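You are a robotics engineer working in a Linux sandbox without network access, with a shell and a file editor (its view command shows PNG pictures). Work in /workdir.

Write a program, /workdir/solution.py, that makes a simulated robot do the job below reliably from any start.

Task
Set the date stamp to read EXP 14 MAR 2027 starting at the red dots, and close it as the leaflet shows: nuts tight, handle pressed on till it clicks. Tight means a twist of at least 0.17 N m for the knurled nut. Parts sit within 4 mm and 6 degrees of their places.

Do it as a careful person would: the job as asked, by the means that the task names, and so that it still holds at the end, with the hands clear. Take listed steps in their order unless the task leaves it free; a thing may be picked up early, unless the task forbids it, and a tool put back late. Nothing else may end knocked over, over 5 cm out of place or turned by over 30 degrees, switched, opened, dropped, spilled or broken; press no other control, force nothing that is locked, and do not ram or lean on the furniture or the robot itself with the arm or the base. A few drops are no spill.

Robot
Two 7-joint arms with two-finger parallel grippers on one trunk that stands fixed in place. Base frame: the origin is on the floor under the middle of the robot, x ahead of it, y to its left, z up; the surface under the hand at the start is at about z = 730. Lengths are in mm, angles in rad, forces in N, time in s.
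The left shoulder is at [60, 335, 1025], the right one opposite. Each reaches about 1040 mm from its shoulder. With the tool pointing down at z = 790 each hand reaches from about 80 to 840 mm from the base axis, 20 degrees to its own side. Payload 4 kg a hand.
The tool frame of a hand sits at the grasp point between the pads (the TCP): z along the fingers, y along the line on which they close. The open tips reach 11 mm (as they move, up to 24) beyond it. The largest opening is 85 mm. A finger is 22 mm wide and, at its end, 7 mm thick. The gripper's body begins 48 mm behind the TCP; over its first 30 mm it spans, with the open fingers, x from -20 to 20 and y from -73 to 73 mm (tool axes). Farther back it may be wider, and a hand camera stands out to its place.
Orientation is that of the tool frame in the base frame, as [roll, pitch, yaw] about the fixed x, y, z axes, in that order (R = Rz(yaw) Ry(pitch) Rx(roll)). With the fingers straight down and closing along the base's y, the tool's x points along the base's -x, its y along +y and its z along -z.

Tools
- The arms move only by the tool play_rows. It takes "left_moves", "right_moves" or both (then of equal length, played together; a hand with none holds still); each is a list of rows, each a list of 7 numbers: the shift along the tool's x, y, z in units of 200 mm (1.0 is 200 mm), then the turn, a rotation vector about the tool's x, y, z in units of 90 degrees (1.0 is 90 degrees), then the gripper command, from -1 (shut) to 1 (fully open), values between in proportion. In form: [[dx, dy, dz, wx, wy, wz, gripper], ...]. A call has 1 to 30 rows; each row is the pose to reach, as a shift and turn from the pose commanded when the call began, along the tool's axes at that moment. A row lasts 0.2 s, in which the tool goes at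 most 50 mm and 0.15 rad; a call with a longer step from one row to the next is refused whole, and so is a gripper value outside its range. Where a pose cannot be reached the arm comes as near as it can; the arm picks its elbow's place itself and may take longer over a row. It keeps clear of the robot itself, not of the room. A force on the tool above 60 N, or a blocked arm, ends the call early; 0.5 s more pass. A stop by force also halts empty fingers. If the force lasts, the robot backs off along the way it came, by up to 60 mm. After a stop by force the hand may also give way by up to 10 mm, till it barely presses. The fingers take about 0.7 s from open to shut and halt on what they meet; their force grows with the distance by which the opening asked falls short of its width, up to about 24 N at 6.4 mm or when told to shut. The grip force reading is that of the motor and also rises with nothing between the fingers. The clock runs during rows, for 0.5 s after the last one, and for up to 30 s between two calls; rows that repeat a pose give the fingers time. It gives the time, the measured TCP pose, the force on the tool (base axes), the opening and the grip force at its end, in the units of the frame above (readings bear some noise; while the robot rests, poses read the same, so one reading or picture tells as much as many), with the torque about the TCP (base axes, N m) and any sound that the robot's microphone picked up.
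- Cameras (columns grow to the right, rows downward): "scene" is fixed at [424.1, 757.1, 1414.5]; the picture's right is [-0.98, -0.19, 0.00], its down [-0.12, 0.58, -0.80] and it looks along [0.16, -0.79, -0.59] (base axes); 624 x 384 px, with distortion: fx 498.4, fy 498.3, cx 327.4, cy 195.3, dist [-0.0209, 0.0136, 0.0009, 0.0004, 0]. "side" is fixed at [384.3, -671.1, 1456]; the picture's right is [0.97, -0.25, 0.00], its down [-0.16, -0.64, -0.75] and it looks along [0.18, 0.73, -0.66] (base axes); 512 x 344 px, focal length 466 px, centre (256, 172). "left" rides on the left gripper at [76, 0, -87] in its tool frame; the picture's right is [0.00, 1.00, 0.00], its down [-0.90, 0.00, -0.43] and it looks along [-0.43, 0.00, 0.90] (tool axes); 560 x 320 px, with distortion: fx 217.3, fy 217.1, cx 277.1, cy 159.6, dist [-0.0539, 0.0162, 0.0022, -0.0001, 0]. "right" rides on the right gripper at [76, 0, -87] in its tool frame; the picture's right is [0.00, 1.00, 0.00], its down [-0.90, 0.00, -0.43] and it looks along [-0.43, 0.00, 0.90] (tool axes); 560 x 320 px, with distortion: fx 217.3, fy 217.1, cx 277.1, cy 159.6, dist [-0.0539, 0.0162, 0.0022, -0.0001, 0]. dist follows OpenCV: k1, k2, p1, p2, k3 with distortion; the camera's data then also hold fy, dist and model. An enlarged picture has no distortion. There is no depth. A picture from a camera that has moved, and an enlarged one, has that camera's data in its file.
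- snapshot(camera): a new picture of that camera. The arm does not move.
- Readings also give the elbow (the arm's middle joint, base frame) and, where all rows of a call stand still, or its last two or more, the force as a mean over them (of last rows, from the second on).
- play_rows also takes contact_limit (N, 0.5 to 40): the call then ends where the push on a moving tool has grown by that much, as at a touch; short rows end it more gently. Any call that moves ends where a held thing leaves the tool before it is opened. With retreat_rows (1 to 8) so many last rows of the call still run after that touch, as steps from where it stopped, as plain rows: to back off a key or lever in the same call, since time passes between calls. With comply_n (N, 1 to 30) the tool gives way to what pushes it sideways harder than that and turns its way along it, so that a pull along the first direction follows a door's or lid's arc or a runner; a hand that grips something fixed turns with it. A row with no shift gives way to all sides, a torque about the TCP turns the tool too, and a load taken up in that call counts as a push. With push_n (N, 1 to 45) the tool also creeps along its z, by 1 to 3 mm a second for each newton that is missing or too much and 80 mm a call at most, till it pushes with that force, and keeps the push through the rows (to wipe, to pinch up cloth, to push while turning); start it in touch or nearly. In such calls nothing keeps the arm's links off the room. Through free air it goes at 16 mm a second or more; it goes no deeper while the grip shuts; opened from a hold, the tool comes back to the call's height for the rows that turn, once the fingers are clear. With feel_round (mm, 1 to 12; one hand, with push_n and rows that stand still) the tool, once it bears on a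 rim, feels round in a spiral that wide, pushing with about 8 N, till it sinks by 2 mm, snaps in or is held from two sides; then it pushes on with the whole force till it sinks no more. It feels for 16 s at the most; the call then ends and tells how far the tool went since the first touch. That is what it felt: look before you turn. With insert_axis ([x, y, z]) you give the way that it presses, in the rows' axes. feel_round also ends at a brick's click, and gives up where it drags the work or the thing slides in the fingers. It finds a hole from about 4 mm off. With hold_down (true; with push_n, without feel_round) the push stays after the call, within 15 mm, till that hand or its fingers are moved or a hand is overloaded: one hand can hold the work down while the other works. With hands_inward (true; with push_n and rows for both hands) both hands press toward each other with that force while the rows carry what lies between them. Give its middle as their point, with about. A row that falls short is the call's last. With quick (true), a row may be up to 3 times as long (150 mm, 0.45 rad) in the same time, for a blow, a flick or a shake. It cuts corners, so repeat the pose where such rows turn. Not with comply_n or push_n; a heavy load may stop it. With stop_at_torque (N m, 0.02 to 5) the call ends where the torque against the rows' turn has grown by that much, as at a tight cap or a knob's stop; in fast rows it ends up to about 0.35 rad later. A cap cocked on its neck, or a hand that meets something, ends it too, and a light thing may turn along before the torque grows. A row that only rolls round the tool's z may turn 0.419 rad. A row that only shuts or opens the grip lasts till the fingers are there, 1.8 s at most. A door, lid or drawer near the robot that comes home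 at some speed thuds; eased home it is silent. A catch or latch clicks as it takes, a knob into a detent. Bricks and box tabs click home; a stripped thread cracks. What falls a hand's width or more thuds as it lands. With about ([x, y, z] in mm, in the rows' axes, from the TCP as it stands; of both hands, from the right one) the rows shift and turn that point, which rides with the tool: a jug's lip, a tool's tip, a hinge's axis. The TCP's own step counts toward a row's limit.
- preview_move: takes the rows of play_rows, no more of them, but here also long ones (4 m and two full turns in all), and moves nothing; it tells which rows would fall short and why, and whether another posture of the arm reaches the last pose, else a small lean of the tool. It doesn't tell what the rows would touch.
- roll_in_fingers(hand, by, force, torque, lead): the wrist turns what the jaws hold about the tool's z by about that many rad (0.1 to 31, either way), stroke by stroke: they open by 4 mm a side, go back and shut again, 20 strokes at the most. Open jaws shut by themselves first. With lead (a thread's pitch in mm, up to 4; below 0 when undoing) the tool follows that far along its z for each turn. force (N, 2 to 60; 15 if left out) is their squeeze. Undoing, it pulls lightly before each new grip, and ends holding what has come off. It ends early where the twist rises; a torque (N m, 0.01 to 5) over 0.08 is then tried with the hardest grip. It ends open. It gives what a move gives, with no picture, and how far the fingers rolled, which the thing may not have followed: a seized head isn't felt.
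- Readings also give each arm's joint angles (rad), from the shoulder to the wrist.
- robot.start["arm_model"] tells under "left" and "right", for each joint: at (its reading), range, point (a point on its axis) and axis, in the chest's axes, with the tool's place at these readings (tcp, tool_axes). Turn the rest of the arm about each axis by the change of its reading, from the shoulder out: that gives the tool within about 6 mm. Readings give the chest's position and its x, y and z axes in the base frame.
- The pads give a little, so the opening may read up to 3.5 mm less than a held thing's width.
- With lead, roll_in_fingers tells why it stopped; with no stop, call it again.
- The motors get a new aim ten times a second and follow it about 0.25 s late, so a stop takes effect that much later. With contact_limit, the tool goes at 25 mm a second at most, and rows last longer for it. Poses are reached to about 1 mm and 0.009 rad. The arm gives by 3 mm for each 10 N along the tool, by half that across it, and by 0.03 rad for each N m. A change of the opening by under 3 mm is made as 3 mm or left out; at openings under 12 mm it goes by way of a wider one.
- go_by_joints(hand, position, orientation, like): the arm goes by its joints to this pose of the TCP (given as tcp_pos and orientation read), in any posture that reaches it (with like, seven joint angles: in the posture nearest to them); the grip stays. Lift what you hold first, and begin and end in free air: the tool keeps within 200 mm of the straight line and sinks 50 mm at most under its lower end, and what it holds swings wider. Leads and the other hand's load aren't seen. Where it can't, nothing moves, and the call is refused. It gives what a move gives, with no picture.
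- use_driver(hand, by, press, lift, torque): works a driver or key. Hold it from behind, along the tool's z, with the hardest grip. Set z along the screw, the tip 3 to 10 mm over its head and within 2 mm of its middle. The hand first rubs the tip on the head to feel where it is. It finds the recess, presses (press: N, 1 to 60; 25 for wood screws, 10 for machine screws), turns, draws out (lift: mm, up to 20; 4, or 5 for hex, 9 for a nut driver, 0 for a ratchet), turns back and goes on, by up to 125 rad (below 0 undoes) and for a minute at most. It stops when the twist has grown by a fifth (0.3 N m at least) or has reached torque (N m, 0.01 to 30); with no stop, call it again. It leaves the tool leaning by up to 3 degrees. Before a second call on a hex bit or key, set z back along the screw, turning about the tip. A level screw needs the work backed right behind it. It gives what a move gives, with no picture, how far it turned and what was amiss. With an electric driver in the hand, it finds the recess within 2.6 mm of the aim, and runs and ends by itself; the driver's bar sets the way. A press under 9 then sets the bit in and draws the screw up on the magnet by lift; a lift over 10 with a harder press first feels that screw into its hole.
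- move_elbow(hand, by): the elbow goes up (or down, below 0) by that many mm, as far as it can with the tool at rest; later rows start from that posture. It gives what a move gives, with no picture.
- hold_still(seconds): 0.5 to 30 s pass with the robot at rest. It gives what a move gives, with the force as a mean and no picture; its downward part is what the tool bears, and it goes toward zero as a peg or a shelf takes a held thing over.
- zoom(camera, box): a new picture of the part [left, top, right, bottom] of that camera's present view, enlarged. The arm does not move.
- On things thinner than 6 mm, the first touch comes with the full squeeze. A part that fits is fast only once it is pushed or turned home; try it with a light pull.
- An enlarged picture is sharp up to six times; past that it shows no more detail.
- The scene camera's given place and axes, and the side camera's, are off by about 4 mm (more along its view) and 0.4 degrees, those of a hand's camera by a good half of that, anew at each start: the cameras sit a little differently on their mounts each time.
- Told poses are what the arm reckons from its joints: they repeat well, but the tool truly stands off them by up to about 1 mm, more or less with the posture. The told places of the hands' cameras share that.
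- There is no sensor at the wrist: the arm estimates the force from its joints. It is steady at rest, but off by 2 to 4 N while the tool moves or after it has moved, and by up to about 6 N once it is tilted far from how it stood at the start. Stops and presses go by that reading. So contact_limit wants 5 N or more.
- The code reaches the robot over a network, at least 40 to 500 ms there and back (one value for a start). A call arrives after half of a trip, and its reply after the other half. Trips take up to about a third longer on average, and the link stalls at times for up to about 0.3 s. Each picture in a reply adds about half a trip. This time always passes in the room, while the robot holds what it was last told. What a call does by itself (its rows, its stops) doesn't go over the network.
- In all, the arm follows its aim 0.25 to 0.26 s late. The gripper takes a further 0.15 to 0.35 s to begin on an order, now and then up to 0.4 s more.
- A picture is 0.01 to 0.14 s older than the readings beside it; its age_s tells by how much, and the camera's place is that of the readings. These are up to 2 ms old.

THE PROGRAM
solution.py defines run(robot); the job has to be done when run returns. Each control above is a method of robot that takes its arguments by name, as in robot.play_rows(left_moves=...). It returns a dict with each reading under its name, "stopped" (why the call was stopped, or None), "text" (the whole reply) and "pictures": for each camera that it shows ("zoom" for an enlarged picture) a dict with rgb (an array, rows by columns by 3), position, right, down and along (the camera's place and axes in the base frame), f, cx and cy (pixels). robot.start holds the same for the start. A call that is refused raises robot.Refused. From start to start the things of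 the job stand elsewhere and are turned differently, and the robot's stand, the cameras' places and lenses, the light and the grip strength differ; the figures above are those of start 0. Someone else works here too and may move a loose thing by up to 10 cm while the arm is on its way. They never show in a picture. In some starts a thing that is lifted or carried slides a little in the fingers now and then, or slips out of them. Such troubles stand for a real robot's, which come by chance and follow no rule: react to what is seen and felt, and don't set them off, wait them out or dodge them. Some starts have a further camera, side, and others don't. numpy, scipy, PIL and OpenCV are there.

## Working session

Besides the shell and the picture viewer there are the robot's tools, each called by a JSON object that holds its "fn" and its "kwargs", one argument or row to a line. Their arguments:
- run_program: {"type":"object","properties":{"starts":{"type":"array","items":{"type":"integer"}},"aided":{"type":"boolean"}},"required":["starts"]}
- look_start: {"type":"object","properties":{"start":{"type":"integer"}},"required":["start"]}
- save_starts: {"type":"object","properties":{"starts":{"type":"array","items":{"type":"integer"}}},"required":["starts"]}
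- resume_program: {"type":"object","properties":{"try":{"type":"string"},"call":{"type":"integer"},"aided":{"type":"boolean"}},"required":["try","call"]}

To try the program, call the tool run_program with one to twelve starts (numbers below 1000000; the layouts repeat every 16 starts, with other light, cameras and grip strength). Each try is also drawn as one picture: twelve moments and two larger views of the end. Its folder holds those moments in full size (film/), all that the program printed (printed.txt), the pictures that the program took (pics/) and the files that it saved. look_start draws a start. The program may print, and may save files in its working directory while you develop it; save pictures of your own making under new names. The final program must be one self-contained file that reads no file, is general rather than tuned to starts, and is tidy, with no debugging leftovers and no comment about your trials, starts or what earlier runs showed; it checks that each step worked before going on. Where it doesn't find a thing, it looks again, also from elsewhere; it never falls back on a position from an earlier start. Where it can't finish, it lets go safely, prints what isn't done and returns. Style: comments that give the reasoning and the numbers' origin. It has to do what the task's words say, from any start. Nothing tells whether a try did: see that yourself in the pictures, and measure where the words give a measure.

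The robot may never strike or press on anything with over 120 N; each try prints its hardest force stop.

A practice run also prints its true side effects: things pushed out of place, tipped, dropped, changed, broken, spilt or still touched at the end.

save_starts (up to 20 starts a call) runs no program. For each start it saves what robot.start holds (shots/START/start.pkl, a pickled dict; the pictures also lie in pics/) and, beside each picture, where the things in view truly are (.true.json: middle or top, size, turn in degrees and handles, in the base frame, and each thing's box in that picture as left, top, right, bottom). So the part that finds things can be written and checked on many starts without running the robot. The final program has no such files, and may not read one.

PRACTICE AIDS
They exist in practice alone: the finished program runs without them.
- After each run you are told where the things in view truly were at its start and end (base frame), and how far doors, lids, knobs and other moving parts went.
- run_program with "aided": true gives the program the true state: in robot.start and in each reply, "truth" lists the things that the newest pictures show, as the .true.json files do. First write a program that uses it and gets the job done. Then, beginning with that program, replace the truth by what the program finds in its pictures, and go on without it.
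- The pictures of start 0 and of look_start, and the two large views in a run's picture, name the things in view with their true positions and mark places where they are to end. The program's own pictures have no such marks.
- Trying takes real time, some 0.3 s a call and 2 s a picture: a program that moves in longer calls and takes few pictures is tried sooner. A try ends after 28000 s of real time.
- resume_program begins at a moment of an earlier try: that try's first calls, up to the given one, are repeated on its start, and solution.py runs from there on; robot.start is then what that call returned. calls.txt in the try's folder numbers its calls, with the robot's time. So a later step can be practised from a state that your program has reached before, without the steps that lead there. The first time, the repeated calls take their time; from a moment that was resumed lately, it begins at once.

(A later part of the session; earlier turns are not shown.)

```bash
cd /workdir; cat src/45_fitting.py src/50_finding.py
```

```text
# ---------------------------------------------------------------- fitting models to pictures
# Each fit starts from a guess and varies it by a shift and a rotation vector about the guess's origin.
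# spread gives the six likely sizes of that change (0 holds one fixed), along the given axes.

def varied(guess, axes, changes):
    """The guess under one change of six numbers, or under each of many."""
    changes = np.asarray(changes, float)
    result = np.broadcast_to(guess, changes.shape[:-1] + (4, 4)).copy()
    result[..., :3, :3] = Rotation.from_rotvec(changes[..., 3:] @ axes.T).as_matrix() @ guess[:3, :3]
    result[..., :3, 3] += changes[..., :3] @ axes.T
    return result


def fit_edges(pictures, edges, guess, spread, reaches, axes=np.eye(3), hiders=(), calibrate=None):
    """Lay a model's edges on the pictures' colour edges, looking ever less far (reaches, mm) for them.
    If calibrate is an arm, the mount of its camera is fitted too.
    Returns the pose and the share of the edges in view that fit; chance alone gives a quarter."""
    spread = np.r_[spread, MOUNT_ERROR if calibrate else []]
    mount = six(calibrate.mount) / MOUNT_ERROR if calibrate else []
    x = np.r_[np.zeros(6), mount]

    def misses(x):
        if calibrate:
            calibrate.mount = nudge((x * spread)[6:])
        t = varied(guess, axes, (x * spread)[:6])
        return np.concatenate([((picture.pixels(carry(t, points)) - found) * across).sum(1)
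                               for picture, points, found, across in matches])

    for reach in reaches:
        now = varied(guess, axes, (x * spread)[:6])
        matches = [(picture, *picture.match(edges, now, reach, hiders)) for picture in pictures]
        if sum(len(match[1]) for match in matches) < 12:
            return guess, 0.0
        # Stray matches are levelled off. Neighbouring points share their error, so each counts as
        # 0.6 mm off, and as 2 mm among the many of a calibration.
        soft, error = max(0.16, reach / 4), 2 if calibrate else 0.6
        x = least_squares(lambda x: np.r_[np.arctan(misses(x) / soft) * soft / error, x], x, max_nfev=15).x
    fitted = varied(guess, axes, (x * spread)[:6])
    matches = [(picture, *picture.match(edges, fitted, 1.5, hiders)) for picture in pictures]
    return fitted, np.mean(np.abs(misses(x)) < 0.45)


def standard(values):
    values = values - values.mean(-1, keepdims=True)
    return values / np.maximum(np.linalg.norm(values, axis=-1, keepdims=True), 1e-3)


def evened(sheet):
    """A label's cells against the paper round them, which takes out the fingers' shadows.
    The rim is left out, as it blends with whatever is next to the block."""
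    paper = cv2.morphologyEx(sheet, cv2.MORPH_CLOSE, np.ones((5, 5)))
    return standard((sheet / (paper + 1e-3))[2:-2, 1:-1].ravel())


def fit_label(pictures, kind, guess, spread, axes=np.eye(3)):
    """Lay a block's label on the pictures. Returns the block's pose and the mean correlation."""
    spread, label = np.array(spread, float), evened(kind.label)
    images = [picture.brightness(at(guess)) for picture in pictures]

    def misses(x):
        points = carry(varied(guess, axes, x * spread), kind.label_points).reshape(*kind.label.shape, 3)
        return np.concatenate([evened(picture.sample(image, picture.pixels(points))) - label
                               for picture, image in zip(pictures, images)])

    x = np.zeros(6)
    for step in (0.25, 0.15, 0.1, 0.05, 0.05, 0.03, 0.03, 0.02):     # Gauss-Newton with ever finer differences
        slope = np.array([misses(x + step * e) - misses(x - step * e) for e in np.eye(6)[spread > 0]]) / (2 * step)
        free = x[spread > 0]
        x[spread > 0] -= np.linalg.solve(slope @ slope.T + 1e-3 * np.eye(len(free)), slope @ misses(x) + 1e-3 * free)
    return varied(guess, axes, x * spread), 1 - (misses(x) ** 2).sum() / (2 * len(pictures))


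def climb(score, guess, spread, axes, rounds, count=96):
    """The pose that scores most. Each round tries many poses and narrows down on the best twelve."""
    random = np.random.default_rng(0)
    middle, scatter = np.zeros(6), np.diag(spread)
    for _ in range(rounds):
        tries = middle + random.standard_normal((count, len(scatter))) @ scatter
        best = tries[np.argsort(score(varied(guess, axes, tries)))[-12:]]
        middle, scatter = best.mean(0), np.vstack([(best - middle) / np.sqrt(12) * 0.85, 0.3 * scatter])
    return varied(guess, axes, middle)


def fit_skin(views, skin, guess, spread, axes=np.eye(3), rounds=10):
    """Move a skin to where it gathers the most votes; views are pairs of a picture and its votes.
    Returns the pose, its votes and their mean."""
    t = climb(lambda poses: sum(picture.overlap(skin, poses, votes)[0] for picture, votes in views),
              guess, spread, axes, rounds)
    total, area = sum(np.ravel(picture.overlap(skin, t[None], votes)) for picture, votes in views)
    return t, total, total / max(area, 1)


def likeness(picture, kind, poses):
    """For each pose of a block, the correlation of the picture with its whole label, rim and all."""
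    points = kind.label_points @ poses[:, :3, :3].transpose(0, 2, 1) + poses[:, None, :3, 3]
    return standard(picture.sample(picture.brightness(at(poses[0])), picture.pixels(points))) @ standard(kind.label.ravel())


def refit(pictures, kind, guess, spread, axes=np.eye(3)):
    """A part's exact pose near a guess, as a Thing, or None if the pictures do not show it there."""
    spread = np.array(spread, float)
    if kind.label is not None:
        t, match = fit_label(pictures, kind, guess, spread / 2, axes)
        if match < 0.9:       # too far off for that: search more widely first
            guess = climb(partial(likeness, pictures[0], kind), guess, 1.5 * spread, axes, 6, 800)
            t, match = max((t, match), fit_label(pictures, kind, guess, spread / 2, axes), key=lambda fit: fit[1])
        return Thing(kind, t, match) if match > 0.83 else None
    views = [(picture, picture.votes) for picture in pictures]
    t, _, match = fit_skin(views, kind.matt(guess), guess, spread, axes, 14)
    if kind.edges is None or lean(guess) > 0.6:
        return Thing(kind, t, match) if match > 0.25 else None
    # mirror-like brass, the dark nut and the clear plate show their edges better than their colours
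    t, share = max((fit_edges(pictures, kind.edges, start, spread, reaches, axes)
                    for start, reaches in product((guess, t), ((3.5, 2, 1, 0.7), (1.5, 1, 0.7)))), key=lambda fit: fit[1])
    return Thing(kind, t, share) if share > 0.42 else None


# ---------------------------------------------------------------- finding things

FLAT = (1, 1, 0, 0, 0, 1)             # a standing thing shifts sideways and turns about the vertical


def patches(picture, mask, z, least, most):
    """The middles at height z of the connected patches of a mask that are least to most mm^2 large."""
    count, _, stats, middles = cv2.connectedComponentsWithStats(mask.astype(np.uint8))
    points = picture.point(middles[1:count], z)
    areas = stats[1:count, cv2.CC_STAT_AREA] / picture.scale(points) ** 2
    order = np.argsort(-areas)
    return points[order][(least < areas[order]) & (areas[order] < most)]


def find_frame(picture, z):
    """The frame's pose, tried in every direction from each red spot, or None."""
    poses = np.array([shift(*spot) @ turn(Z, rad(angle)) @ shift(94, side)
                      for spot in patches(picture, picture.votes[RED] > 0, z, 20, 260)
                      for angle in range(0, 360, 4) for side in (-12, 12)])
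    if len(poses):
        votes, _ = picture.overlap(FRAME_SKIN, poses, picture.votes)
        t, _, match = fit_skin([(picture, picture.votes)], FRAME_SKIN, poses[votes.argmax()], (4, 4, 0, 0, 0, 0.04))
        if match > 0.45:
            return t
    return None


@lru_cache(maxsize=None)
def label_bank():
    """Every label at every turn of 5 degrees on 37 x 37 mm: (name, turn), pattern and the cells it covers."""
    keys, patterns, masks = [], [], []
    for name, label in LABELS.items():
        for angle in range(0, 360, 5):
            middle = (np.array(label.shape[::-1]) - 1) / 2
            warp = cv2.getRotationMatrix2D(tuple(middle), angle, 1)
            warp[:, 2] += 18 - middle
            mask = cv2.warpAffine(np.ones_like(label), warp, (37, 37)).ravel() > 0.7
            pattern = cv2.warpAffine(label, warp, (37, 37), borderMode=cv2.BORDER_REPLICATE).ravel()
            pattern = (pattern - pattern[mask].mean()) * mask
            keys.append((name, rad(angle)))
            patterns.append(unit(pattern))
            masks.append(mask)
    return keys, np.array(patterns, np.float32), np.array(masks, np.float32)


def label_guesses(picture, frame):
    """Where labels may face up: for each place, the three best guesses of kind and pose."""
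    top = frame @ shift(z=BOARD + 33)
    corners = carry(inv(top), picture.point(picture.size * np.array([(0, 0), (0, 1), (1, 0), (1, 1)]), top[2, 3]))
    low, high = np.maximum(corners.min(0)[:2], SEARCHED[0]), np.minimum(corners.max(0)[:2], SEARCHED[1])
    if (high - low).min() < 30:
        return
    # the picture as from straight above, 1 mm to a cell
    x, y = np.meshgrid(np.arange(low[0] - 18, high[0] + 18), np.arange(high[1] + 18, low[1] - 18, -1))
    points = carry(top, np.dstack([x, y, 0 * x]))
    image = picture.sample(picture.brightness(points[len(x) // 2, x.shape[1] // 2]), picture.pixels(points))
    # only where thin dark strokes lie on something bright is it worth comparing
    paper = cv2.morphologyEx(image, cv2.MORPH_CLOSE, np.ones((6, 6)))
    ink = cv2.blur(paper - image, (11, 11)) / (cv2.blur(paper, (11, 11)) + 10)
    grey = cv2.blur(picture.sample(picture.votes[GREY], picture.pixels(points)), (9, 9))
    printed = picture.sample(picture.outline([leaflet(frame)]).astype(np.float32), picture.pixels(points)) > 0
    rows, columns = np.nonzero(((ink > 0.07) & (grey > 0.5) & picture.shows(points) & ~printed)[18:-18, 18:-18])
    if not len(rows):
        return
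    keys, patterns, masks = label_bank()
    windows = np.lib.stride_tricks.sliding_window_view(image, (37, 37))[rows, columns].reshape(len(rows), -1)
    strength = np.sqrt(np.maximum(windows ** 2 @ masks.T - (windows @ masks.T) ** 2 / masks.sum(1), 1e3))
    scores, places = windows @ patterns.T / strength, points[rows + 18, columns + 18]
    while scores.max() > 0.55:
        near = np.linalg.norm(places - places[scores.max(1).argmax()], axis=1)
        guesses = []
        for _ in range(3):
            row, k = np.unravel_index(np.where(near[:, None] < 9, scores, 0).argmax(), scores.shape)
            name, angle = keys[k]
            guesses.append((BLOCKS[name], shift(*places[row] - 16.5 * Z) @ turn(Z, heading(frame) + angle)))
            scores[np.ix_(near < 9, [key[0] == name and np.cos(key[1] - angle) > 0.8 for key in keys])] = 0
        scores[near < 11] = 0
        yield guesses


def showing(pictures, kind, t):
    """Whether the pictures together show all of a part; of the long plate, nearly all."""
    seen = np.any([picture.shows(carry(t, kind.balls[:, :3])) for picture in pictures], 0)
    return seen.mean() >= (0.85 if kind is PLATE else 1)


def find_blocks(pictures, frame):
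    """The blocks whose labels face up."""
    found = []
    for picture in pictures:
        for guesses in label_guesses(picture, frame):
            t = guesses[0][1]
            if any(gap(t, thing.pose) < 11 for thing in found) or not showing([picture], *guesses[0]):
                continue
            # a block beside the board stands lower, so farther along the line of sight
            lower = picture.point(picture.pixels(at(t) + 16.5 * Z), frame[2, 3] + TABLE + 33) - 16.5 * Z
            drop = shift(*lower - at(t)) if floor(frame, lower) < frame[2, 3] + BOARD else np.eye(4)
            fits = [(kind, *fit_label([picture], kind, drop @ guess, (1, 1, 0, 0, 0, 0.07))) for kind, guess in guesses]
            # the 0 has no underline: only its place within the rim tells which way up it is
            kind, t, match = max(fits, key=lambda fit: fit[2] + 0.3 * likeness(picture, fit[0], fit[1][None])[0])
            if match > 0.86 and not any(gap(t, thing.pose) < 11 for thing in found):
                found.append(Thing(kind, t, match))
    return found


# the colour by which each kind is spotted and the least and most mm^2 of it that it can show
SIGNS = ((RED, [HANDLE], 500, 3000), (BRASS, [WEDGE], 100, 1200), (DARK, [NUT], 170, 1100),
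         (WOOD, TIPPED, 130, 1800), (GLASS, [PLATE], 1500, 9000))


def opened(votes, least=0.0):
    """Where the votes are for a colour, without specks and thin lines."""
    return cv2.morphologyEx((votes > least).astype(np.uint8), cv2.MORPH_OPEN, np.ones((3, 3)))


def find_things(pictures, frame, known):
    """All loose things that these pictures show, but for those known to be there."""
    found = [thing for thing in find_blocks(pictures, frame) if all(gap(thing.pose, old.pose) > 8 for old in known)]
    views = [(picture, picture.votes * ~picture.outline(stamp_frame(frame) + [leaflet(frame)], 1.5)) for picture in pictures]
    for picture, votes in views:       # the grey table is bluer than the mat, too
        votes[GLASS] *= on_board(frame, picture.point(np.indices(picture.size).T, frame[2, 3] + BOARD))

    def explain(thing):
        """A thing's pixels have no say about any other."""
        for picture, votes in views:
            votes[:, picture.outline(thing.boxes(), 1.5)] = 0

    for thing in found + known:
        explain(thing)
    for (colour, kinds, least, most), (picture, votes) in product(SIGNS, views):
        # a bluish sheen on the mat can join up with the plate, so that is also spotted by its surest votes alone
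        masks = [opened(votes[colour], sure) for sure in ((0.95, 0) if colour == GLASS else (0,))]
        z = frame[2, 3] + BOARD + kinds[0].half.min()
        for point in np.vstack([patches(picture, mask, z, least, most) for mask in masks]):
            place = carry(inv(frame), point)[:2]
            searched = (SEARCHED[0] < place).all() and (place < SEARCHED[1]).all()
            if searched and all(gap(shift(*point), thing.pose) > 12 for thing in found):
                thing = fit_part(views, kinds, [np.r_[point[:2], floor(frame, point)]])
                # the robot's dark foot shows beyond the table's edge, but a nut has something lighter all round it
                if thing and (colour != DARK or on_board(frame, point) or picture.sample(
                        picture.votes[BLACK], picture.pixels(circle(at(thing.pose), 19, 24)[:, :3])).mean() < -0.7):
                    found.append(thing)
                    explain(thing)
    return found


def find_on_stamp(pictures, frame, fitted, kind):
    """A part of this kind that has dropped onto the stamp, or None. It may lie at any height there,
    which takes pictures from several sides."""
    colour, kinds, least, most = next(sign for sign in SIGNS if kind in sign[1] or kind.label is not None and sign[1] is TIPPED)
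    alike = [box for thing in fitted if thing.kind is kind or colour in thing.kind.skin[:, 6] for box in thing.boxes()]
    alike += stamp_frame(frame)[3:] if colour == WOOD else []       # the cradle
    views = [(picture, picture.votes * ~picture.outline(alike + [leaflet(frame)], 1)) for picture in pictures]
    picture, votes = views[0]
    found = []
    for point in patches(picture, opened(votes[colour]), frame[2, 3] + TYPE_TOP, least, 1.3 * most):
        if on_frame(frame, point, 30):
            spots = [picture.point(picture.pixels(point), frame[2, 3] + z + 12) - 12 * Z for z in range(-18, 36, 5)]
            found.append(fit_part(views, [other for other in kinds if other.half[0] == kind.half[0]], spots))
    return max((thing for thing in found if thing and thing.match > 0.4), key=lambda thing: thing.match, default=None)


def nut_pose(picture, t, before):
    """A nut's pose t, turned over if need be, as its outline is much the same either way round.
    The collar of a nut on its head shows from above as a ring some 15 % darker than the faces beside it.
    A nut on its side is taken to point as it did before."""
    over = t @ turn(X, np.pi)
    if not on_end(t):
        return t if t[:3, 2] @ before[:3, 2] > 0 else over
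    middles = at(t) + cells((-2.5, -2.5, 6.5), (2.5, 2.5, 6.5), 0.4)[:, None]
    inner, ring, outer = (picture.sample(picture.rgb.mean(2), picture.pixels(middles + circle(0, radius, 24)[:, :3]))
                          for radius in COLLAR + np.array([-1.5, -0.1, 1.5]))
    darker = np.median(1 - ring / np.maximum(1, np.minimum(inner, outer)), axis=1).max()
    picture.arm.link.log("collar", round(float(darker), 3))  #DBG
    return t if (darker > 0.04) == (t[2, 2] < 0) else over


def wedge_pose(picture, t, before):
    """How a wedge at about the pose t lies. Its four faces are too alike in size for the colours' votes,
    so their outlines are tried. In a close call it is taken to lie as it did before."""
    bottom = t[2, 3] - WEDGE.settled(t)[2, 3]
    pixel, yaw = picture.pixels(at(t) + (t[2, 3] - bottom) * Z), heading(t @ inv(WEDGE.settled(t)))
    fits = []
    for (rest, edges), quarters in product(zip(WEDGE.rests, WEDGE_FACES), range(4)):
        x, y, _ = picture.point(pixel, bottom + 2 * rest[2, 3])
        guess = shift(x, y, bottom) @ turn(Z, yaw + quarters * np.pi / 2) @ rest
        fits.append(fit_edges([picture], edges, guess, (2, 2, 0, 0, 0, 0.1), (3.5, 2, 1, 0.7)))
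    picture.arm.link.log("faces", np.array([fit[1] for fit in fits]).round(2).tolist())  #DBG
    return max(fits, key=lambda fit: fit[1] + 0.15 * fit[0][:3, 2] @ before[:3, 2])[0]


def fit_part(views, kinds, spots):
    """The part of one of these kinds, lying in whichever way on one of the spots, that fits the votes best."""
    views = [view for view in views if view[0].shows(spots[0] + kinds[0].half[0] * np.array([X, -X, Y, -Y])).any()]
    if not views:
        return None
    fits = []
    for kind in kinds:
        size = kind.half.max()
        for rest in kind.rests:
            poses = np.array([shift(*spot) @ turn(Z, rad(angle)) @ rest for spot in spots for angle in range(0, 360, 10)])
            votes = sum(picture.overlap(kind.matt(rest), poses, votes)[0] for picture, votes in views)
            guess, spread = poses[votes.argmax()], (size / 3, min(size / 3, 8), 0, 0, 0, min(0.15, 8 / size))
            fits.append((kind, *fit_skin(views, kind.matt(rest), guess, spread, level(guess @ inv(rest))[:3, :3], 7)))
    # shadows and reflections blur the outline, so a nut or wedge counts as tipped only if that fits clearly better
    kind, t, _, _ = max(fits, key=lambda fit: fit[2] * (1.2 if fit[0].edges is not None and lean(fit[1]) < 0.1 else 1))
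    if not showing([picture for picture, _ in views], kind, t):
        return None
    t, _, match = fit_skin(views, kind.matt(t), t, (1.5, 1.5, 0, 0, 0, 1.5 / kind.half.max()))
    return Thing(kind, t, match) if match > (0.4 if kind is PLATE else 0.2) else None
```

```bash
cd /workdir; cat src/90_job.py; cat src/60_grasps.py
```

```text
# ---------------------------------------------------------------- the job

TEXT = ["EXP", "1", "4", "MAR", "2", "0", "2", "7"]
PLATE_TOP = TYPE_TOP + 10
PITCH = 1.0                      # of the studs' thread; a nut takes about 6.5 turns from its start to the plate
SNUG, TIGHT = 0.2, 0.45           # N m. A weak grip slips at about 0.35, so only the first is sure to be felt.
TURN = 2 * np.pi


def round_about(step, far):
    """Sideways offsets to try at a hole: a honeycomb, from its middle outwards."""
    points = [step * (i * X + j * carry(turn(Z, np.pi / 3), X)) for i, j in product(range(-4, 5), repeat=2)]
    return sorted((point for point in points if np.linalg.norm(point) < far), key=np.linalg.norm)


class Job(Handler):
    """The leaflet's steps."""

    def __init__(self, robot):
        super().__init__(robot)
        self.turned = dict.fromkeys(STUDS, 0.0)       # how far the nut on each stud has been turned
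        self.target = None                            # the part of this step, as it is to sit in the stamp

    def see_frame(self, arm, point):
        """How far the frame is off its reckoned pose round a point, to this camera in this posture.
        That takes in the frame's play in its cradle and the errors of arm and camera, about 1 mm each."""
        things = [thing for thing in self.fitted if thing.kind is not PLATE]
        things += [Thing(arm.held.kind, arm.now @ arm.held.pose)] if arm.held else []
        frame, share = fit_edges([arm.picture(point, 130)], FRAME_EDGES, self.frame, (1, 1, 0, 0, 0, 0.003),
                                 (2.5, 1.5, 1, 0.8), hiders=[box for thing in things for box in thing.boxes()])
        self.link.log("local", (carry(frame @ inv(self.frame), point) - point).round(2), round(share, 2))  #DBG
        return frame @ inv(self.frame) if share > 0.42 else np.eye(4)

    def line_up(self, kind, place):
        """Fetch a part and bring it over its place (in the frame's axes). Part and frame are measured from
        the same pose, so that the camera's errors cancel. Returns the arm, the tool's pose that puts the
        part there, and the opening to leave it."""
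        goal = self.frame @ shift(*place)
        arm = self.fetch(kind, goal)
        reach = self.fit_for(arm, kind, arm.grasp, goal)
        if reach is None:
            raise Missed(f"something is now in the way of fitting the {kind.name}")
        tool, opening = reach
        self.target = Thing(kind, tool @ inv(arm.grasp.pose))
        self.travel(arm, raised(tool, LIFT))
        if not self.see_held(arm):
            raise Missed(f"the {kind.name} has slid in the fingers")
        return arm, self.see_frame(arm, at(goal)) @ self.target.pose @ inv(arm.held.pose), opening

    def lower(self, arm, tool, heights, entered, good, offsets):
        """Lower the held part towards the tool pose till it touches, taking aim anew at each of the heights.
        Under the height entered its place guides it, so after a touch there it goes on down from where it is.
        Where it sticks higher than good, lift it a little and try the next of the offsets (frame's axes)."""
        for offset in offsets:
            aim = shift(*self.frame[:3, :3] @ offset) @ tool
            for height in heights:
                if arm.steer(raised(aim, height), 6, contact_limit=TOUCH)["stopped"]:
                    break
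            else:
                arm.steer(raised(aim, -1.5), 3, contact_limit=TOUCH)
            before, proud = np.inf, arm.now[2, 3] - tool[2, 3]
            self.link.log("seat", (inv(self.frame)[:3, :3] @ (at(arm.now) - at(aim))).round(2), np.round(offset, 1))  #DBG
            while 2.5 < proud < min(entered, before - 0.7):
                arm.slide(-(proud + 1.5) * Z, 3, contact_limit=TOUCH)
                before, proud = proud, arm.now[2, 3] - tool[2, 3]
                self.link.log("follow", round(proud, 1))  #DBG
            if proud < good:
                return
            arm.slide(6 * Z)
            heights = [proud + 2.5] + [height for height in heights if height < proud]
        raise Missed(f"the {arm.held.kind.name} does not go into its place")

    def leave(self, arm, opening):
        self.let_go(arm, opening)
        self.fitted.append(self.target)

    def not_fitted(self, why):
        """Strike the part last left off the list of those fitted, to be looked for."""
        thing = self.fitted.pop()
        self.lost_at = at(thing.pose)
        return Missed(f"the {thing.kind.name} {why}")

    def leave_in_slot(self, arm, tool, opening):
        """Let go of a part and see that it sits where the tool pose was to put it. The touch has told its height."""
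        kind, goal = arm.held.kind, tool @ arm.held.pose
        self.leave(arm, opening)
        seen = refit([self.close_up(arm, kind, goal)], kind, goal, (2, 0.5, 0, 0, 0, 0), self.frame[:3, :3])
        self.link.log("check", seen and ((inv(self.frame)[:3, :3] @ (at(seen.pose) - at(goal))).round(2), round(seen.match, 2)))  #DBG
        if seen is None or gap(seen.pose, goal) > 4:
            raise self.not_fitted("does not sit in its place")

    def set_block(self, kind, x):
        """Lower a block into the slot 3.5 mm short of its place, then slide it up to its neighbour.
        Its foot has only 0.5 mm to spare between the ledges, and stops 4.5 mm too high on them."""
        arm, tool, opening = self.line_up(kind, (x, 0, TYPE_TOP - 16.5))
        self.lower(arm, tool, (34, 22, 14.5, 7.5), 0, 3,
                   [(3.5, y, 0) for y in (0, 0.5, -0.5)] + [(6, y, 0) for y in (0, 1, -1, 1.6, -1.6)])
        along = self.frame[:3, 0]
        arm.slide(0.8 * Z + ((at(tool) - at(arm.now)) @ along - 1.2) * along, 2, contact_limit=TOUCH)
        self.link.log("slid", (inv(self.frame)[:3, :3] @ (at(arm.now) - at(tool))).round(2))  #DBG
        self.leave_in_slot(arm, tool, opening)

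    def set_wedge(self, x):
        """Its tapered foot finds the gap along the slot. Across it there is 0.9 mm to spare, and a miss
        stops 13 mm too high, on the frame."""
        arm, tool, opening = self.line_up(WEDGE, (x, 0, TYPE_TOP - 14))
        self.lower(arm, tool, (31, 24, 17, 14.5), 11.5, 2.5,
                   [(dx, dy, 0) for dx in (0, 1.5, -1.5) for dy in (0, -0.9, 0.9, -1.7, 1.7)])
        arm.slide(0.3 * Z)
        self.leave_in_slot(arm, tool, opening)

    def set_plate(self):
        """Its holes pass the studs' thin tips easily, but have only 0.7 mm to spare from 10.5 mm above its place."""
        arm, tool, opening = self.line_up(PLATE, (0, 0, TYPE_TOP + 5))
        self.lower(arm, tool, (36, 26, 19, 13), 9, 2.5, round_about(0.9, 2.5))
        self.leave(arm, opening)

    def set_nut(self, x):
        """Lower a nut over the stud's plain tip (16 mm above its place) to the thread's start (6.5 mm), and run it
        most of the way down. Once over the tip it is not lifted again: it could bind and take the frame along."""
        if self.target not in self.fitted:
            arm, tool, opening = self.line_up(NUT, (x, 0, PLATE_TOP + 6.5))
            self.lower(arm, tool, (30, 23, 18), 14.7, 14.7, round_about(1.2, 3.3))
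            self.leave(arm, opening)
        self.screw(x, 5, SNUG)

    def go_over(self, place, opening):
        """Bring a hand over a place (frame's axes), as upright as its reach allows.
        Returns the arm and the tool's pose with the fingertips at that place."""
        point = carry(self.frame, place)
        for tilt, arm in product((0, 2, 3, 4, 8, 12), self.by_turn()):
            away = np.degrees(np.arctan2(*(point - arm.shoulder)[1::-1]))
            tool = backed(shift(*point) @ aimed(away + 180, tilt), fingertip(opening))
            if arm.posture(tool) is not None and arm.posture(raised(tool, 25)) is not None:
                self.travel(arm, raised(tool, 25))
                arm.set_fingers(opening)
                self.link.log("over", arm.name, place, tilt)  #DBG
                return arm, self.see_frame(arm, point) @ tool
        raise Trouble("the stamp is out of reach")

    def screw(self, x, most, torque):
        """Turn the nut on a stud till it has made most turns in all or takes this torque; returns whether it does.
        With their tips 4 mm over the plate the pads cover the nut all its way down."""
        arm, tool = self.go_over((x, 0, PLATE_TOP + 4), 34)
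        tips, stops = carry(tool, fingertip(34) * Z), 0
        # noise can look like a twist, so a stop counts only if the fingers are stopped again at once
        while stops < 2 and self.turned[x] < most * TURN - 0.2:
            aim = shift(*tips - carry(arm.now, fingertip(34) * Z)) @ arm.now
            if gap(aim, arm.now) > 1 and arm.steer(aim, 5, contact_limit=TOUCH)["stopped"]:
                rolled, why = 0, "the fingers do not get round it"
            else:
                rolled, why = arm.roll(min(2 * TURN, most * TURN - self.turned[x]), torque, PITCH)
            self.turned[x] += rolled
            self.link.log("rolled", x, torque, rolled, round(self.turned[x] / TURN, 2), why[:60])  #DBG
            if why and not re.search("twist|too hard", why):
                raise Missed(f"a nut cannot be turned: {why}") if self.turned[x] else self.not_fitted("is not on its stud")
            stops = 0 if not why else stops + 1 if rolled < 1.5 else 1
        arm.slide(25 * Z, 10)
        if stops == 2 and self.turned[x] < 4 * TURN:
            raise Missed("a nut sticks before it has reached the plate")
        return stops == 2

    def tighten(self):
        """Tighten the nuts by turns, as one nut drawn down alone would lever the plate up at the other:
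        first till each takes more than the 0.17 N m asked for, then as much harder as the grip allows."""
        for x in STUDS[::-1]:
            if not self.screw(x, max(11, self.turned[x] / TURN + 1), SNUG):
                raise Trouble("a nut does not come tight")
        for x in STUDS[::-1]:
            self.screw(x, self.turned[x] / TURN + 1.25, TIGHT)

    def set_handle(self):
        """Lower the handle over the pin (16 mm above its place) till it rests, 1.4 mm short of home. Then press
        on its top with the shut fingers, ever harder till it clicks; push fits take up to 45 N."""
        if self.target not in self.fitted:
            arm, tool, opening = self.line_up(HANDLE, (0, 0, PLATE_TOP + 34.5))
            self.link.sounds = []
            self.lower(arm, tool, (30, 24, 19), 14, 10, round_about(1.2, 3.3))
            self.leave(arm, opening)
        arm, tool = self.go_over((0, 0, PLATE_TOP + 69), 0)
        arm.steer(raised(tool, 14), contact_limit=TOUCH)
        # the arm gives, so its aim has to lie well under the top for a touch to be felt
        if not arm.steer(raised(tool, -12), 2, contact_limit=TOUCH)["stopped"]:
            raise self.not_fitted("does not stand on the pin")
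        for force in (15, 25, 35, 45):
            if not self.clicked():
                arm.play([arm.order] * 8, push_n=force)
                self.link.log("pressed", force, round(arm.now[2, 3] - tool[2, 3], 1))  #DBG
        arm.slide(30 * Z, 10)
        if not self.clicked():
            raise Missed("the handle did not click")

    def clicked(self):
        return any("snap" in sound or "click" in sound for sound in self.link.sounds)

    def look_round(self):
        self.find_frame()
        self.survey_board()

    def steps(self):
        """What is to be done, in the leaflet's order."""
        steps, end = [("finding the parts", self.look_round)], -SLOT_END + 0.3
        for name in TEXT:
            half = BLOCKS[name].half[0]
            steps.append((f"the block {name}", partial(self.set_block, BLOCKS[name], end + half)))
            end += 2 * half
        steps += [("the wedge", partial(self.set_wedge, (end + SLOT_END) / 2)), ("the plate", self.set_plate)]
        steps += [(f"the {which} nut", partial(self.set_nut, x)) for which, x in zip(("first", "second"), STUDS)]
        return steps + [("tightening the nuts", self.tighten), ("the handle", self.set_handle)]

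    def attempt(self, step):
        """Do a step, backing off and starting it afresh after each miss."""
        self.misses, self.target = [], None
        self.unbar()
        for tries in range(10):
            try:
                if tries:
                    self.back_off()
                return step()
            except (Missed, self.link.robot.Refused) as miss:
                print(f"Setback: {miss}.")
                self.link.log("MISSED", miss)  #DBG
        raise Trouble("ten tries did not do it")

    def stand_clear(self):
        """Put down what is held and take the hand at work away."""
        with suppress(Trouble, self.link.robot.Refused):
            self.back_off()
        with suppress(Trouble, self.link.robot.Refused):
            if self.active:
                self.park(self.active)
#DBG<

    def checkpoint(self, done):
        import pickle
        robot, logf = self.link.robot, self.link.logf
        self.link.robot = self.link.logf = None
        names = {id(k): n for n, k in KINDS.items()}
        state = dict(done=done, turned=self.turned, calls=self.link.calls, frame=self.frame, active=self.active and self.active.name,
                     arms=[{k: v for k, v in vars(a).items() if k not in ("link", "held", "grasp")} for a in self.arms],
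                     things=[(names[id(t.kind)], t.pose) for t in self.things], fitted=[(names[id(t.kind)], t.pose) for t in self.fitted])
        pickle.dump(state, open(f"ck{done:02d}.pkl", "wb"))
        self.link.robot, self.link.logf = robot, logf
        self.link.log(f"== done {done} at call {self.link.calls}")


KINDS = {**BLOCKS, "t14": TIPPED[0], "t28": TIPPED[1], "wedge": WEDGE, "nut": NUT, "handle": HANDLE, "plate": PLATE}


def restore(robot, file=None):
    import pickle, glob
    if file is None:      # the checkpoint whose hands stand where the robot's do
        def far(f):
            s = pickle.load(open(f, "rb"))
            return sum(np.linalg.norm(at(a["order"]) - robot.start[a["name"] + "_tcp_pos"]) for a in s["arms"])
        file = min([f for r in open("/workdir/resume.txt").read().split() for f in glob.glob(f"/workdir/runs/{r}/ck*.pkl")], key=far)
    s = pickle.load(open(file, "rb"))
    job = Job.__new__(Job)
    job.link = Link(robot)
    job.link.calls = s["calls"]
    job.arms = []
    for a in s["arms"]:
        arm = Arm.__new__(Arm)
        vars(arm).update(dict(aloft=0), **a)
        vars(arm).update(barred=[], link=job.link, held=None, grasp=None)
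        job.arms.append(arm)
    job.frame, job.lost_at, job.misses, job.margin, job.lay = s["frame"], None, [], MARGIN, None
    job.turned = s.get("turned", dict.fromkeys(STUDS, 0.0))
    job.active = next((a for a in job.arms if a.name == s["active"]), None)
    job.things, job.fitted = ([Thing(KINDS[n], t) for n, t in s[k]] for k in ("things", "fitted"))
    job.link.log("restored", file)
    return job, s["done"]
#DBG>


def run(robot):
    job = Job(robot)
    steps = job.steps()
#DBG<
    total = len(steps)
    if robot.start["clock"] > 0:
        job, done = restore(robot)
        steps = job.steps()[done + 1:]
#DBG>
    try:
        while steps:
            job.attempt(steps[0][1])
            steps.pop(0)
            job.checkpoint(total - len(steps) - 1)  #DBG
        print("The stamp is set to EXP 14 MAR 2027 and closed.")
    except Trouble as trouble:
        print(f"Stopped: {trouble}. Not done: {', '.join(name for name, _ in steps)}.")
    job.stand_clear()


# ---------------------------------------------------------------- grasps

class Grasp:
    """The tool's pose in a part's axes, the width between the pads and how well they cover the part (to 1).
    fits: whether the part can go into the stamp in this grasp."""

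    def __init__(self, t, width, cover, fits):
        self.pose, self.width, self.cover, self.fits = t, width, cover, fits


@lru_cache(maxsize=None)
def grasps(kind):
    """The grasps of a kind: from all round each closing line, more or less deep and off the middle."""
    result = []
    angles = [0, 180, *np.outer((4, 10, 20, 30, 45, 55, 65, 78, 90, 102, 115, 125, 135, 150), (1, -1)).ravel()]
    offsets = list(product((0, -5.5, 5.5), (-5, -2, 1, 3.5, 7, 12)))
    if kind is NUT:               # it is so low that a leaning hand gets at it with a corner of the pads only
        offsets += [(-8, 2.5), (8, 2.5)]
    for side, (closing, width, low, high) in enumerate(kind.sides):
        touch, is_line, tip = cells(low, high, 1), low[0] == high[0], fingertip(width)
        hand = [(Box(np.eye(4), low, high), margin) for low, high, margin in hand_boxes(width + 4)]
        for flip, angle, (aside, deep) in product((0,) if len(kind.spins) > 1 else (0, 180), angles, offsets):
            t = shift(*touch.mean(0)) @ aimed(flip, angle) @ shift(aside, 0, deep - tip)
            # 10 mm of a line or 200 mm^2 of a face under the pad hold a part well. The pad has to reach
            # beyond a line on both sides, or it squeezes the round part out.
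            x, _, z = carry(inv(t), touch[:, None] + is_line * np.outer((-2.5, 2.5), X)).T
            cover = min(1, ((np.abs(x) < 11) & (z < tip - 0.5)).all(0).sum() / (10 if is_line else 200))
            # a line should cross the pad's middle, and the camera has to look down on the stamp
            fits = (side == 0 and abs(angle) <= kind.slant and angle >= -30 and cover > 0.55
                    and not (is_line and aside and angle < 45))
            t = closing @ t
            itself = carry(inv(t), kind.skin[:, :3])
            if cover > 0.4 and all(box.distance(itself).min() > margin + 0.5 for box, margin in hand):
                result.append(Grasp(t, width, cover - abs(aside) / 50, fits))
    return result


def tool_lean(t):
    """Angle between the fingers and straight down."""
    return np.pi - lean(t)


def usable(kind, t):
    """The grasps of a part at this pose that close level and come from above, the best first."""
    return usable_with(kind, tuple(t[2, :3].round(3)))


@lru_cache(maxsize=256)
def usable_with(kind, up):
    ups = np.array([up, np.multiply(up, (-1, -1, 1)) if kind is NUT else up])      # a nut may as well lie rolled over
    leans = {grasp: np.arccos(np.clip(-ups @ grasp.pose[:3, 2], -1, 1).max()) for grasp in grasps(kind)
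             if abs(grasp.pose[:3, 1] @ up) < 0.2}
    return sorted((grasp for grasp in leans if leans[grasp] < rad(57)), key=lambda grasp: 2 * leans[grasp] - grasp.cover)


def backed(t, by):
    return t @ shift(z=-by)


def hover(tool):
    """Where the hand waits before it takes a part and after it has left one."""
    return raised(backed(tool, 20), LIFT - 20)


def reach_for(arm, kind, grasp, t, boxes, gaps, lift=LIFT):
    """A tool pose from which this arm takes or leaves a part at pose t in this grasp without touching
    any of the boxes, and the opening to come or go with (gaps: the room beside the pads to try); or None."""
    spins = kind.spins if on_end(t) else kind.spins[::max(1, len(kind.spins) // 2)]
    tools = [tool for tool in t @ spins @ grasp.pose if tool[2, 2] < 0 and arm.stretch(raised(tool, lift)) < REACH]
    # the last joint has most room when the camera is on the side away from the shoulder
    tools.sort(key=lambda tool: -tool[:2, 0] @ (at(tool) - arm.shoulder)[:2])
    near = [box for box in boxes if box.distance(at(t)) < 160]
    for tool in tools:
        if clearance(moved(tool, hand_balls(grasp.width)), near) < 0:
            if tool_lean(tool) > 0.1 and clearance(moved(tool, hand_balls(grasp.width)), near[:1]) < 0:
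                return None           # it is the table that is in the way, and no other turn helps
            continue
        # open fingers have to pass a round part at its widest
        for opening in max(grasp.width, kind.round * round(2 * kind.half[0])) + 2 * np.array(gaps):
            swept = np.vstack([moved(place, hand_balls(opening)) for place in
                               (tool, backed(tool, 10), backed(tool, 20), raised(tool, 15))])
            if clearance(swept, near) >= 0:
                postures = [arm.posture(place) for place in (tool, raised(tool, lift), raised(hover(tool), lift - LIFT))]
                if all(joints is not None for joints in postures) and clearance(arm.outline(postures[0], opening, False), boxes) >= 0:
                    return tool, opening
                break
    return None
```

```bash
cd /workdir; cat src/70_bench.py; cat src/40_picture.py
```

```text
# ---------------------------------------------------------------- moving about and looking

MARGIN = 2.5                     # kept from loose things, whose places are known to about 2 mm


class Bench:
    """The two arms and what is known of the work: the frame, the loose things and those fitted."""

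    def __init__(self, robot):
        self.link = Link(robot)
        self.arms = [Arm(self.link, "left"), Arm(self.link, "right")]
        self.active = None            # one arm works at a time while the other waits in its parking place
        self.frame = None
        self.things, self.fitted = [], []
        self.margin = MARGIN

    def by_turn(self):
        """The arms, the one that is at work first."""
        return sorted(self.arms, key=lambda arm: arm is not self.active)

    def unbar(self):
        for arm in self.arms:
            arm.barred = []

    def room(self):
        """What the whole arm has to keep clear of."""
        if self.frame is not None:
            return [Box(self.frame, (-1500, WALL, -800), (1500, WALL + 200, 1200)), leaflet(self.frame, 6),
                    Box(np.eye(4), (-200, -450, 0), (140, 450, 1080))]                 # the robot's own trunk
        # nothing is seen yet: stay above the leaflet's height, and go out no farther than to park or turn round
        left, right = (max(540, abs(arm.start[1, 3]) + 170) for arm in self.arms)
        return [Box(np.eye(4), *corners) for corners in (((150, -900, 0), (1500, 900, START_HEIGHT + 280)),
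                                                         ((-500, left, 0), (1500, 1500, 2000)),
                                                         ((-500, -1500, 0), (1500, -right, 2000)))]

    def obstacles(self, but=()):
        """What the fingers have to keep clear of, the table first."""
        return [Box(self.frame, (-700, -500, -200), (700, 600, TABLE + 1.5)),
                Box(self.frame, (*BOARD_SIZE[0], TABLE), (*BOARD_SIZE[1], BOARD + 1.5)),
                *stamp_frame(self.frame, 1.5), *self.room(),
                *(box for thing in self.fitted for box in thing.boxes()),
                *(box for thing in self.things if thing not in but for box in thing.boxes(self.margin))]

    def skyline(self):
        """What to stay above on the way: the height of a standing block anywhere, and all that is taller."""
        if self.frame is None:
            return self.room()
        top = self.frame[2, 3] + BOARD + 38
        return [Box(np.eye(4), (100, -900, 0), (1500, 900, top)), *self.room(),
                *(box for box in stamp_frame(self.frame, 5)[1:3]),
                *(box for thing in self.things + self.fitted for box in thing.boxes(4)
                  if carry(box.pose, shell(-box.half, box.half, 1e3))[:, 2].max() > top)]

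    def parking(self, arm):
        return shift(370, arm.side * 400, START_HEIGHT + 440) @ aimed(180 + arm.side * 10, 0)

    def park(self, arm):
        self.travel(arm, self.parking(arm))
        self.active = None

    def travel(self, arm, goal):
        """Go to a pose in free air by the joints, over higher poses where the direct way is not clear."""
        if self.active not in (None, arm):
            self.park(self.active)
        self.active = arm
        boxes, start = self.skyline(), arm.read("joint angles")

        def above(t, by):
            """Higher, and nearer to the shoulder as far as the reach wants it."""
            inward = unit((arm.shoulder - at(t)) * (1, 1, 0))
            return next((higher for back in range(0, 200, 20)
                         if arm.stretch(higher := shift(*back * inward + by * Z) @ t) < REACH - 10), t)

        def room(joints):
            return clearance(arm.outline(joints, arm.width), boxes)

        def clear(a, b):
            least = min(0, room(a) - 1, room(b) - 1)      # the ends have been checked against the things themselves
            return all(room(joints) >= least for joints in np.linspace(a, b, int(np.abs(b - a).max() / 0.06) + 2))

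        up, over = above(arm.now, 50), above(goal, 50)
        high, high_over = above(arm.now, 150), above(goal, 150)
        routes = [[], [up], [over], [up, over], [high, high_over]]
        if not arm.held:          # a load stays low and over the table
            routes.append([up, high, self.parking(arm), high_over, over])
        for route in routes:
            postures = [arm.posture(t) for t in route + [goal]]
            if any(joints is None for joints in postures) or any(room(joints) < 0 for joints in postures[:-1]):
                continue
            if all(map(clear, [start] + postures, postures)):
                try:
                    for t, joints in zip(route + [goal], postures):
                        arm.swing(t, joints)
                    return
                except self.link.robot.Refused as refusal:
                    self.link.log("refused", refusal)  #DBG
                    start = arm.read("joint angles")
        arm.barred.append(goal)
        raise Blocked(f"the {arm.name} arm found no clear way")

    def go_look(self, point, distance, arm=None, yaw=0, tilt=15):
        """Bring a camera to this distance from a point, as nearly as can be with the given tilt and yaw
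        (from facing away from the shoulder); at tilt 15 it looks straight down. Returns the arm."""
        views = []
        for other, turned, tilted, farther in product([arm] if arm else self.arms, range(-150, 180, 30),
                                                      range(-5, 60, 10), (0, 60)):
            away = np.degrees(np.arctan2(*(point - other.shoulder)[1::-1]))
            axes = aimed(30 * round(away / 30) + 180 + turned, tilted)
            sight = carry(axes, (-np.sin(rad(15)), 0, np.cos(rad(15))))      # the middle of the view above the fingers
            t = shift(*point - (distance + farther) * sight - carry(axes, CAMERA)) @ axes
            cost = abs(tilted - tilt) + abs(turned - yaw) / 6 + farther / 4 + 14 * (self.active not in (None, other))
            views.append((cost + other.stretch(t) / 1000, other, t))
        for _, other, t in sorted(views, key=lambda view: view[0]):
            joints = other.posture(t, REACH - 10)
            if joints is not None and clearance(other.outline(joints, other.width), self.skyline()) > 5:
                try:
                    self.travel(other, t)
                    return other
                except Blocked:
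                    continue
        raise Trouble("a place on the board cannot be looked at")

    def find_frame(self):
        """Find the frame, then learn from several views of it how each hand's camera really sits."""
        for arm in self.arms:
            arm.slide((0, 0, START_HEIGHT + 420 - arm.now[2, 3]), 40)
        for arm in self.arms:
            self.park(arm)
        for x, y in ((640, 0), (640, 220), (640, -220), (450, 0)):
            point = np.array([x, y, START_HEIGHT + 30])
            picture = self.go_look(point, 460, tilt=25).picture(point, 430)
            self.frame = find_frame(picture, point[2])
            if self.frame is not None:
                break
        else:
            raise Trouble("the stamp's frame was not found")
        views, heights = {arm: [] for arm in self.by_turn()}, []
        for arm, pictures in views.items():
            # opposite turns tell the camera's offset from the frame's place, opposite tilts tell the heights
            for distance, yaw, tilt in ((200, -90, 45), (290, -30, 15), (170, 30, 15), (200, 90, 45)):
                self.go_look(at(self.frame), distance, arm, yaw, tilt)
                pictures += [arm.picture(carry(self.frame, (x, 0, 10)), span) for x, span in ((0, 170), (-85, 85), (85, 85))]
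            self.frame, share = fit_edges(pictures, FRAME_EDGES, self.frame, (5, 5, 8, 0, 0, 0.05),
                                          (6, 5, 3, 2, 1, 1, 0.7), calibrate=arm)
            self.link.log("frame", arm.name, at(self.frame).round(2), np.degrees(heading(self.frame)).round(2), share, (six(arm.mount) * (1, 1, 1, 1e3, 1e3, 1e3)).round(2))  #DBG
            if share < 0.5:
                raise Trouble(f"the frame does not look as it should to the {arm.name} camera")
            heights.append(self.frame[2, 3])
        # the height is the least certain figure, so both cameras are made to agree on the mean
        self.frame = level(self.frame, np.mean(heights))
        for arm, pictures in views.items():
            fit_edges(pictures, FRAME_EDGES, self.frame, (2, 2, 0, 0, 0, 0.01), (2.5, 1.5, 1, 0.7), calibrate=arm)

    def take_stock(self, pictures):
        """Bring the list of loose things up to date with these pictures."""
        found = find_things(pictures, self.frame, self.fitted)

        def gone(old):
            votes, area = sum(np.ravel(picture.overlap(old.kind.matt(old.pose), old.pose[None], picture.votes)) for picture in pictures)
            # near the board's edge the height may have been mistaken, so only the place on the table counts
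            return (any(gap(level(old.pose, 0), level(new.pose, 0)) < 13 for new in found)
                    or showing(pictures, old.kind, old.pose) and votes < -0.3 * area)

        self.things = [old for old in self.things if not gone(old)] + found
        self.link.log("stock", *[f"{t.kind.name}{at(t.pose).round().astype(int).tolist()}/{np.degrees(lean(t.pose)):.0f}:{t.match:.2f}" for t in found])  #DBG
        return found

    def survey(self, places):
        """Look down on each of these places (x, y in the frame's axes) that is not yet well seen."""
        pictures = []
        for place in places:
            point = carry(self.frame, (*place, 0))
            patch = point + shell((-75, -75, 0), (75, 75, 0), 75)
            if not pictures or not np.any([picture.shows(patch) for picture in pictures], 0).all():
                pictures.append(self.go_look(point, 340).picture(point, 230))
        self.take_stock(pictures)

    def survey_board(self, offset=0):
        rows = [[(x + offset, y + offset / 2) for y in (-150, -25, 100)] for x in (-270, -135, 0, 135, 270)]
        places = [place for k, row in enumerate(rows) for place in row[::(-1) ** k]]
        self.survey(places if gap(self.frame @ shift(-100), self.arms[self.active is self.arms[1]].now)
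                    < gap(self.frame @ shift(100), self.arms[self.active is self.arms[1]].now) else places[::-1])


# ---------------------------------------------------------------- pictures

def ramp(value, low, high):
    """-1 at low, 1 at high, straight in between."""
    return np.clip(2 * (value - low) / (high - low) - 1, -1, 1)


class Picture:
    """An enlarged (so undistorted) picture from a hand's camera."""

    def __init__(self, data, arm):
        self.arm, self.tool, self.opening = arm, arm.now, arm.width
        self.told = pose(Rotation.from_matrix(np.array([data["right"], data["down"], data["along"]]).T).as_matrix(),
                         data["position"])
        self.f, self.centre = data["f"], np.array([data["cx"], data["cy"]])
        self.rgb = cv2.GaussianBlur(data["rgb"].astype(np.float32), (0, 0), 0.9)
        self.size = np.array(self.rgb.shape[1::-1])

    @property
    def camera(self):
        return self.told @ self.arm.mount

    def pixels(self, points):
        seen = carry(inv(self.camera), points)
        return self.centre + self.f * seen[..., :2] / np.maximum(seen[..., 2:], 1)

    def point(self, pixels, z):
        """Where the rays through these pixels meet the height z."""
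        rays = np.insert((pixels - self.centre) / self.f, 2, 1, axis=-1) @ self.camera[:3, :3].T
        return at(self.camera) + rays * (z - self.camera[2, 3]) / np.minimum(rays[..., 2:], -1e-3)

    def scale(self, point):
        """Pixels per mm at a point."""
        return self.f / carry(inv(self.camera), point)[..., 2]

    def inside(self, points, margin=3):
        pixels = self.pixels(points)
        return ((pixels > margin) & (pixels < self.size - margin)).all(-1)

    def shows(self, points, margin=3):
        """Which points lie in the picture and above the fingers, which rise from its lower edge."""
        x, _, z = np.moveaxis(carry(inv(self.tool), points) - CAMERA, -1, 0)
        return self.inside(points, margin) & (-x < 0.53 * z)      # the tips' corners stand at 0.58

    @staticmethod
    def sample(image, pixels):
        flat = pixels.reshape(-1, pixels.shape[-2], 2).astype(np.float32)
        values = cv2.remap(image, flat[..., 0], flat[..., 1], cv2.INTER_LINEAR, borderMode=cv2.BORDER_CONSTANT)
        return values.reshape(pixels.shape[:-1] + image.shape[2:])

    @cached_property
    def tones(self):
        """Redness, blueness and brightness as logarithms against the green mat, which takes out the
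        camera's colour cast and exposure. The mat is the greenest large area."""
        r, g, b = np.moveaxis(np.log(self.rgb + 4), -1, 0)
        tones = np.dstack([r - g, b - g, g])
        lit = tones[::4, ::4][g[::4, ::4] > np.log(30)]
        other = lit[:, :2].max(1)
        mat = np.median(lit[other <= np.percentile(other, 8)], 0)
        for _ in range(4):
            mat = np.median(lit[np.abs(lit - mat)[:, :2].sum(1) < 0.12], 0)
        return tones - mat

    def hidden(self, points, boxes):
        """Which points have one of these boxes in the 45 mm between them and the camera."""
        sight = points[:, None] + unit(at(self.camera) - points)[:, None] * np.arange(3, 46, 3)[:, None]
        return np.any([(box.distance(sight) < 1).any(1) for box in boxes] + [np.zeros(len(points), bool)], 0)

    def match(self, edges, t, reach, hiders):
        """For the edge points in view (rows of place and direction), the strongest colour step across
        each, within reach mm. Returns the points, the pixels found and the way across in mm per pixel."""
        points = carry(t, edges[:, :3])
        keep = self.inside(points, 6) & ~self.hidden(points, hiders)
        keep[keep] = self.free[tuple(self.pixels(points[keep]).astype(int).T[::-1])]
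        if not keep.any():
            return np.zeros((0, 3)), np.zeros((0, 2)), np.zeros((0, 2))
        edges, scale, pixels = edges[keep], self.scale(points[keep]), self.pixels(points[keep])
        along = unit(self.pixels(carry(t, edges[:, :3] + 0.1 * edges[:, 3:])) - pixels)
        across = along[:, ::-1] * (1, -1)
        far = np.ceil(max(2, reach * scale.mean())) + 1
        steps = np.arange(-far, far + 0.1, 0.5)
        lines = pixels[:, None] + steps[:, None] * across[:, None]
        colours = sum(self.sample(self.rgb, lines + k * along[:, None]) for k in (-1.5, 0, 1.5))
        rise = np.linalg.norm(colours[:, 2:] - colours[:, :-2], axis=2)
        peak = np.clip(rise.argmax(1), 1, len(steps) - 4)
        before, top, after = (rise[np.arange(len(peak)), peak + k] for k in (-1, 0, 1))
        between = np.clip((before - after) / np.minimum(2 * (before - 2 * top + after), -1e-6), -1, 1)
        return edges[:, :3], pixels + (steps[peak + 1] + between / 2)[:, None] * across, across / scale[:, None]

    @cached_property
    def votes(self):
        """For each colour, how well each pixel fits it, from -1 to 1. The ramps lie between the clusters
        of (redness, blueness): mat (0, 0), greys (0.26, 0.1), wood (0.41, -0.3), brass (0.47, -0.8),
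        red (1.4, -0.05) and the mat through the plate (0.03, 0.055)."""
        red, blue, light = np.moveaxis(self.tones, -1, 0)
        least = np.minimum.reduce
        grey = least([ramp(red, 0.08, 0.2), ramp(red, 0.5, 0.38), ramp(blue, -0.12, 0)])
        white = ramp(self.rgb.min(2), 170, 200)           # so bright that the camera cuts off its colour
        dark = least([grey, ramp(light, 0.05, -0.2)])
        black = least([ramp(light, -1, -1.3), ramp(red, 0.6, 0.45)])      # darker than shadows, whatever it mirrors
        glare = least([ramp(light, 0.45, 0.65), ramp(blue, 0, -0.2)])
        glass = ramp(cv2.GaussianBlur(blue, (0, 0), 1), 0.005, 0.05)
        return self.free * np.array([
            least([ramp(red, 0.2, 0.08), -white]),
            least([ramp(blue, -0.05, -0.2), ramp(blue, -0.7, -0.5), ramp(red, 0.15, 0.3), ramp(red, 0.8, 0.6)]),
            least([np.maximum.reduce([ramp(blue, -0.35, -0.6), glare, np.minimum(white, 0)]), ramp(red, 0.85, 0.65)]),
            least([ramp(red, 0.5, 0.85), ramp(blue + 0.2 * red, -0.06, 0.04)]),       # not orange
            dark, np.maximum(dark, black), np.maximum(grey, white), glass], np.float32)

    def outline(self, boxes, margin=0.0):
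        """The pixels that these boxes cover."""
        mask = np.zeros(self.size[::-1], np.uint8)
        for box in boxes:
            corners = carry(box.pose, shell(-box.half - margin, box.half + margin, 40))
            corners = corners[carry(inv(self.camera), corners)[:, 2] > 10]       # those in front of the lens
            if len(corners) > 2:
                cv2.fillConvexPoly(mask, cv2.convexHull(np.rint(self.pixels(corners)).astype(np.int32)), 1)
        return mask > 0

    @cached_property
    def free(self):
        """The pixels that the hand's own fingers leave free."""
        return ~self.outline([Box(self.tool @ side, *box, margin) for side in (np.eye(4), turn(Z, np.pi))
                              for box, margin in zip(finger_boxes(self.opening), (0.5, 1.5, 4, 4))])

    def overlap(self, skin, poses, votes):
        """For each pose of a skin, the sum of the votes over the pixels it covers, and their number."""
        local = inv(self.camera) @ poses
        turned = local[:, :3, :3].transpose(0, 2, 1)
        points = skin[:, :3] @ turned + local[:, None, :3, 3]
        area = np.maximum(0, -((skin[:, 3:6] @ turned) * points).sum(-1)) * self.f ** 2 / points[..., 2] ** 3
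        pixels = self.centre + self.f * points[..., :2] / points[..., 2:]
        area *= ((pixels > 0) & (pixels < self.size - 1)).all(-1)
        pixels[..., 1] += skin[:, 6] * self.size[1]        # the colours' maps are read as one tall picture
        return (area * self.sample(votes.reshape(-1, self.size[0]), pixels)).sum(1), area.sum(1)

    def brightness(self, point):
        """The picture in grey, as soft at this point as the label sheets are (0.5 mm)."""
        return cv2.GaussianBlur(self.rgb.mean(2), (0, 0), np.sqrt(max(0.1, (0.5 * self.scale(point)) ** 2 - 1.5)))
```

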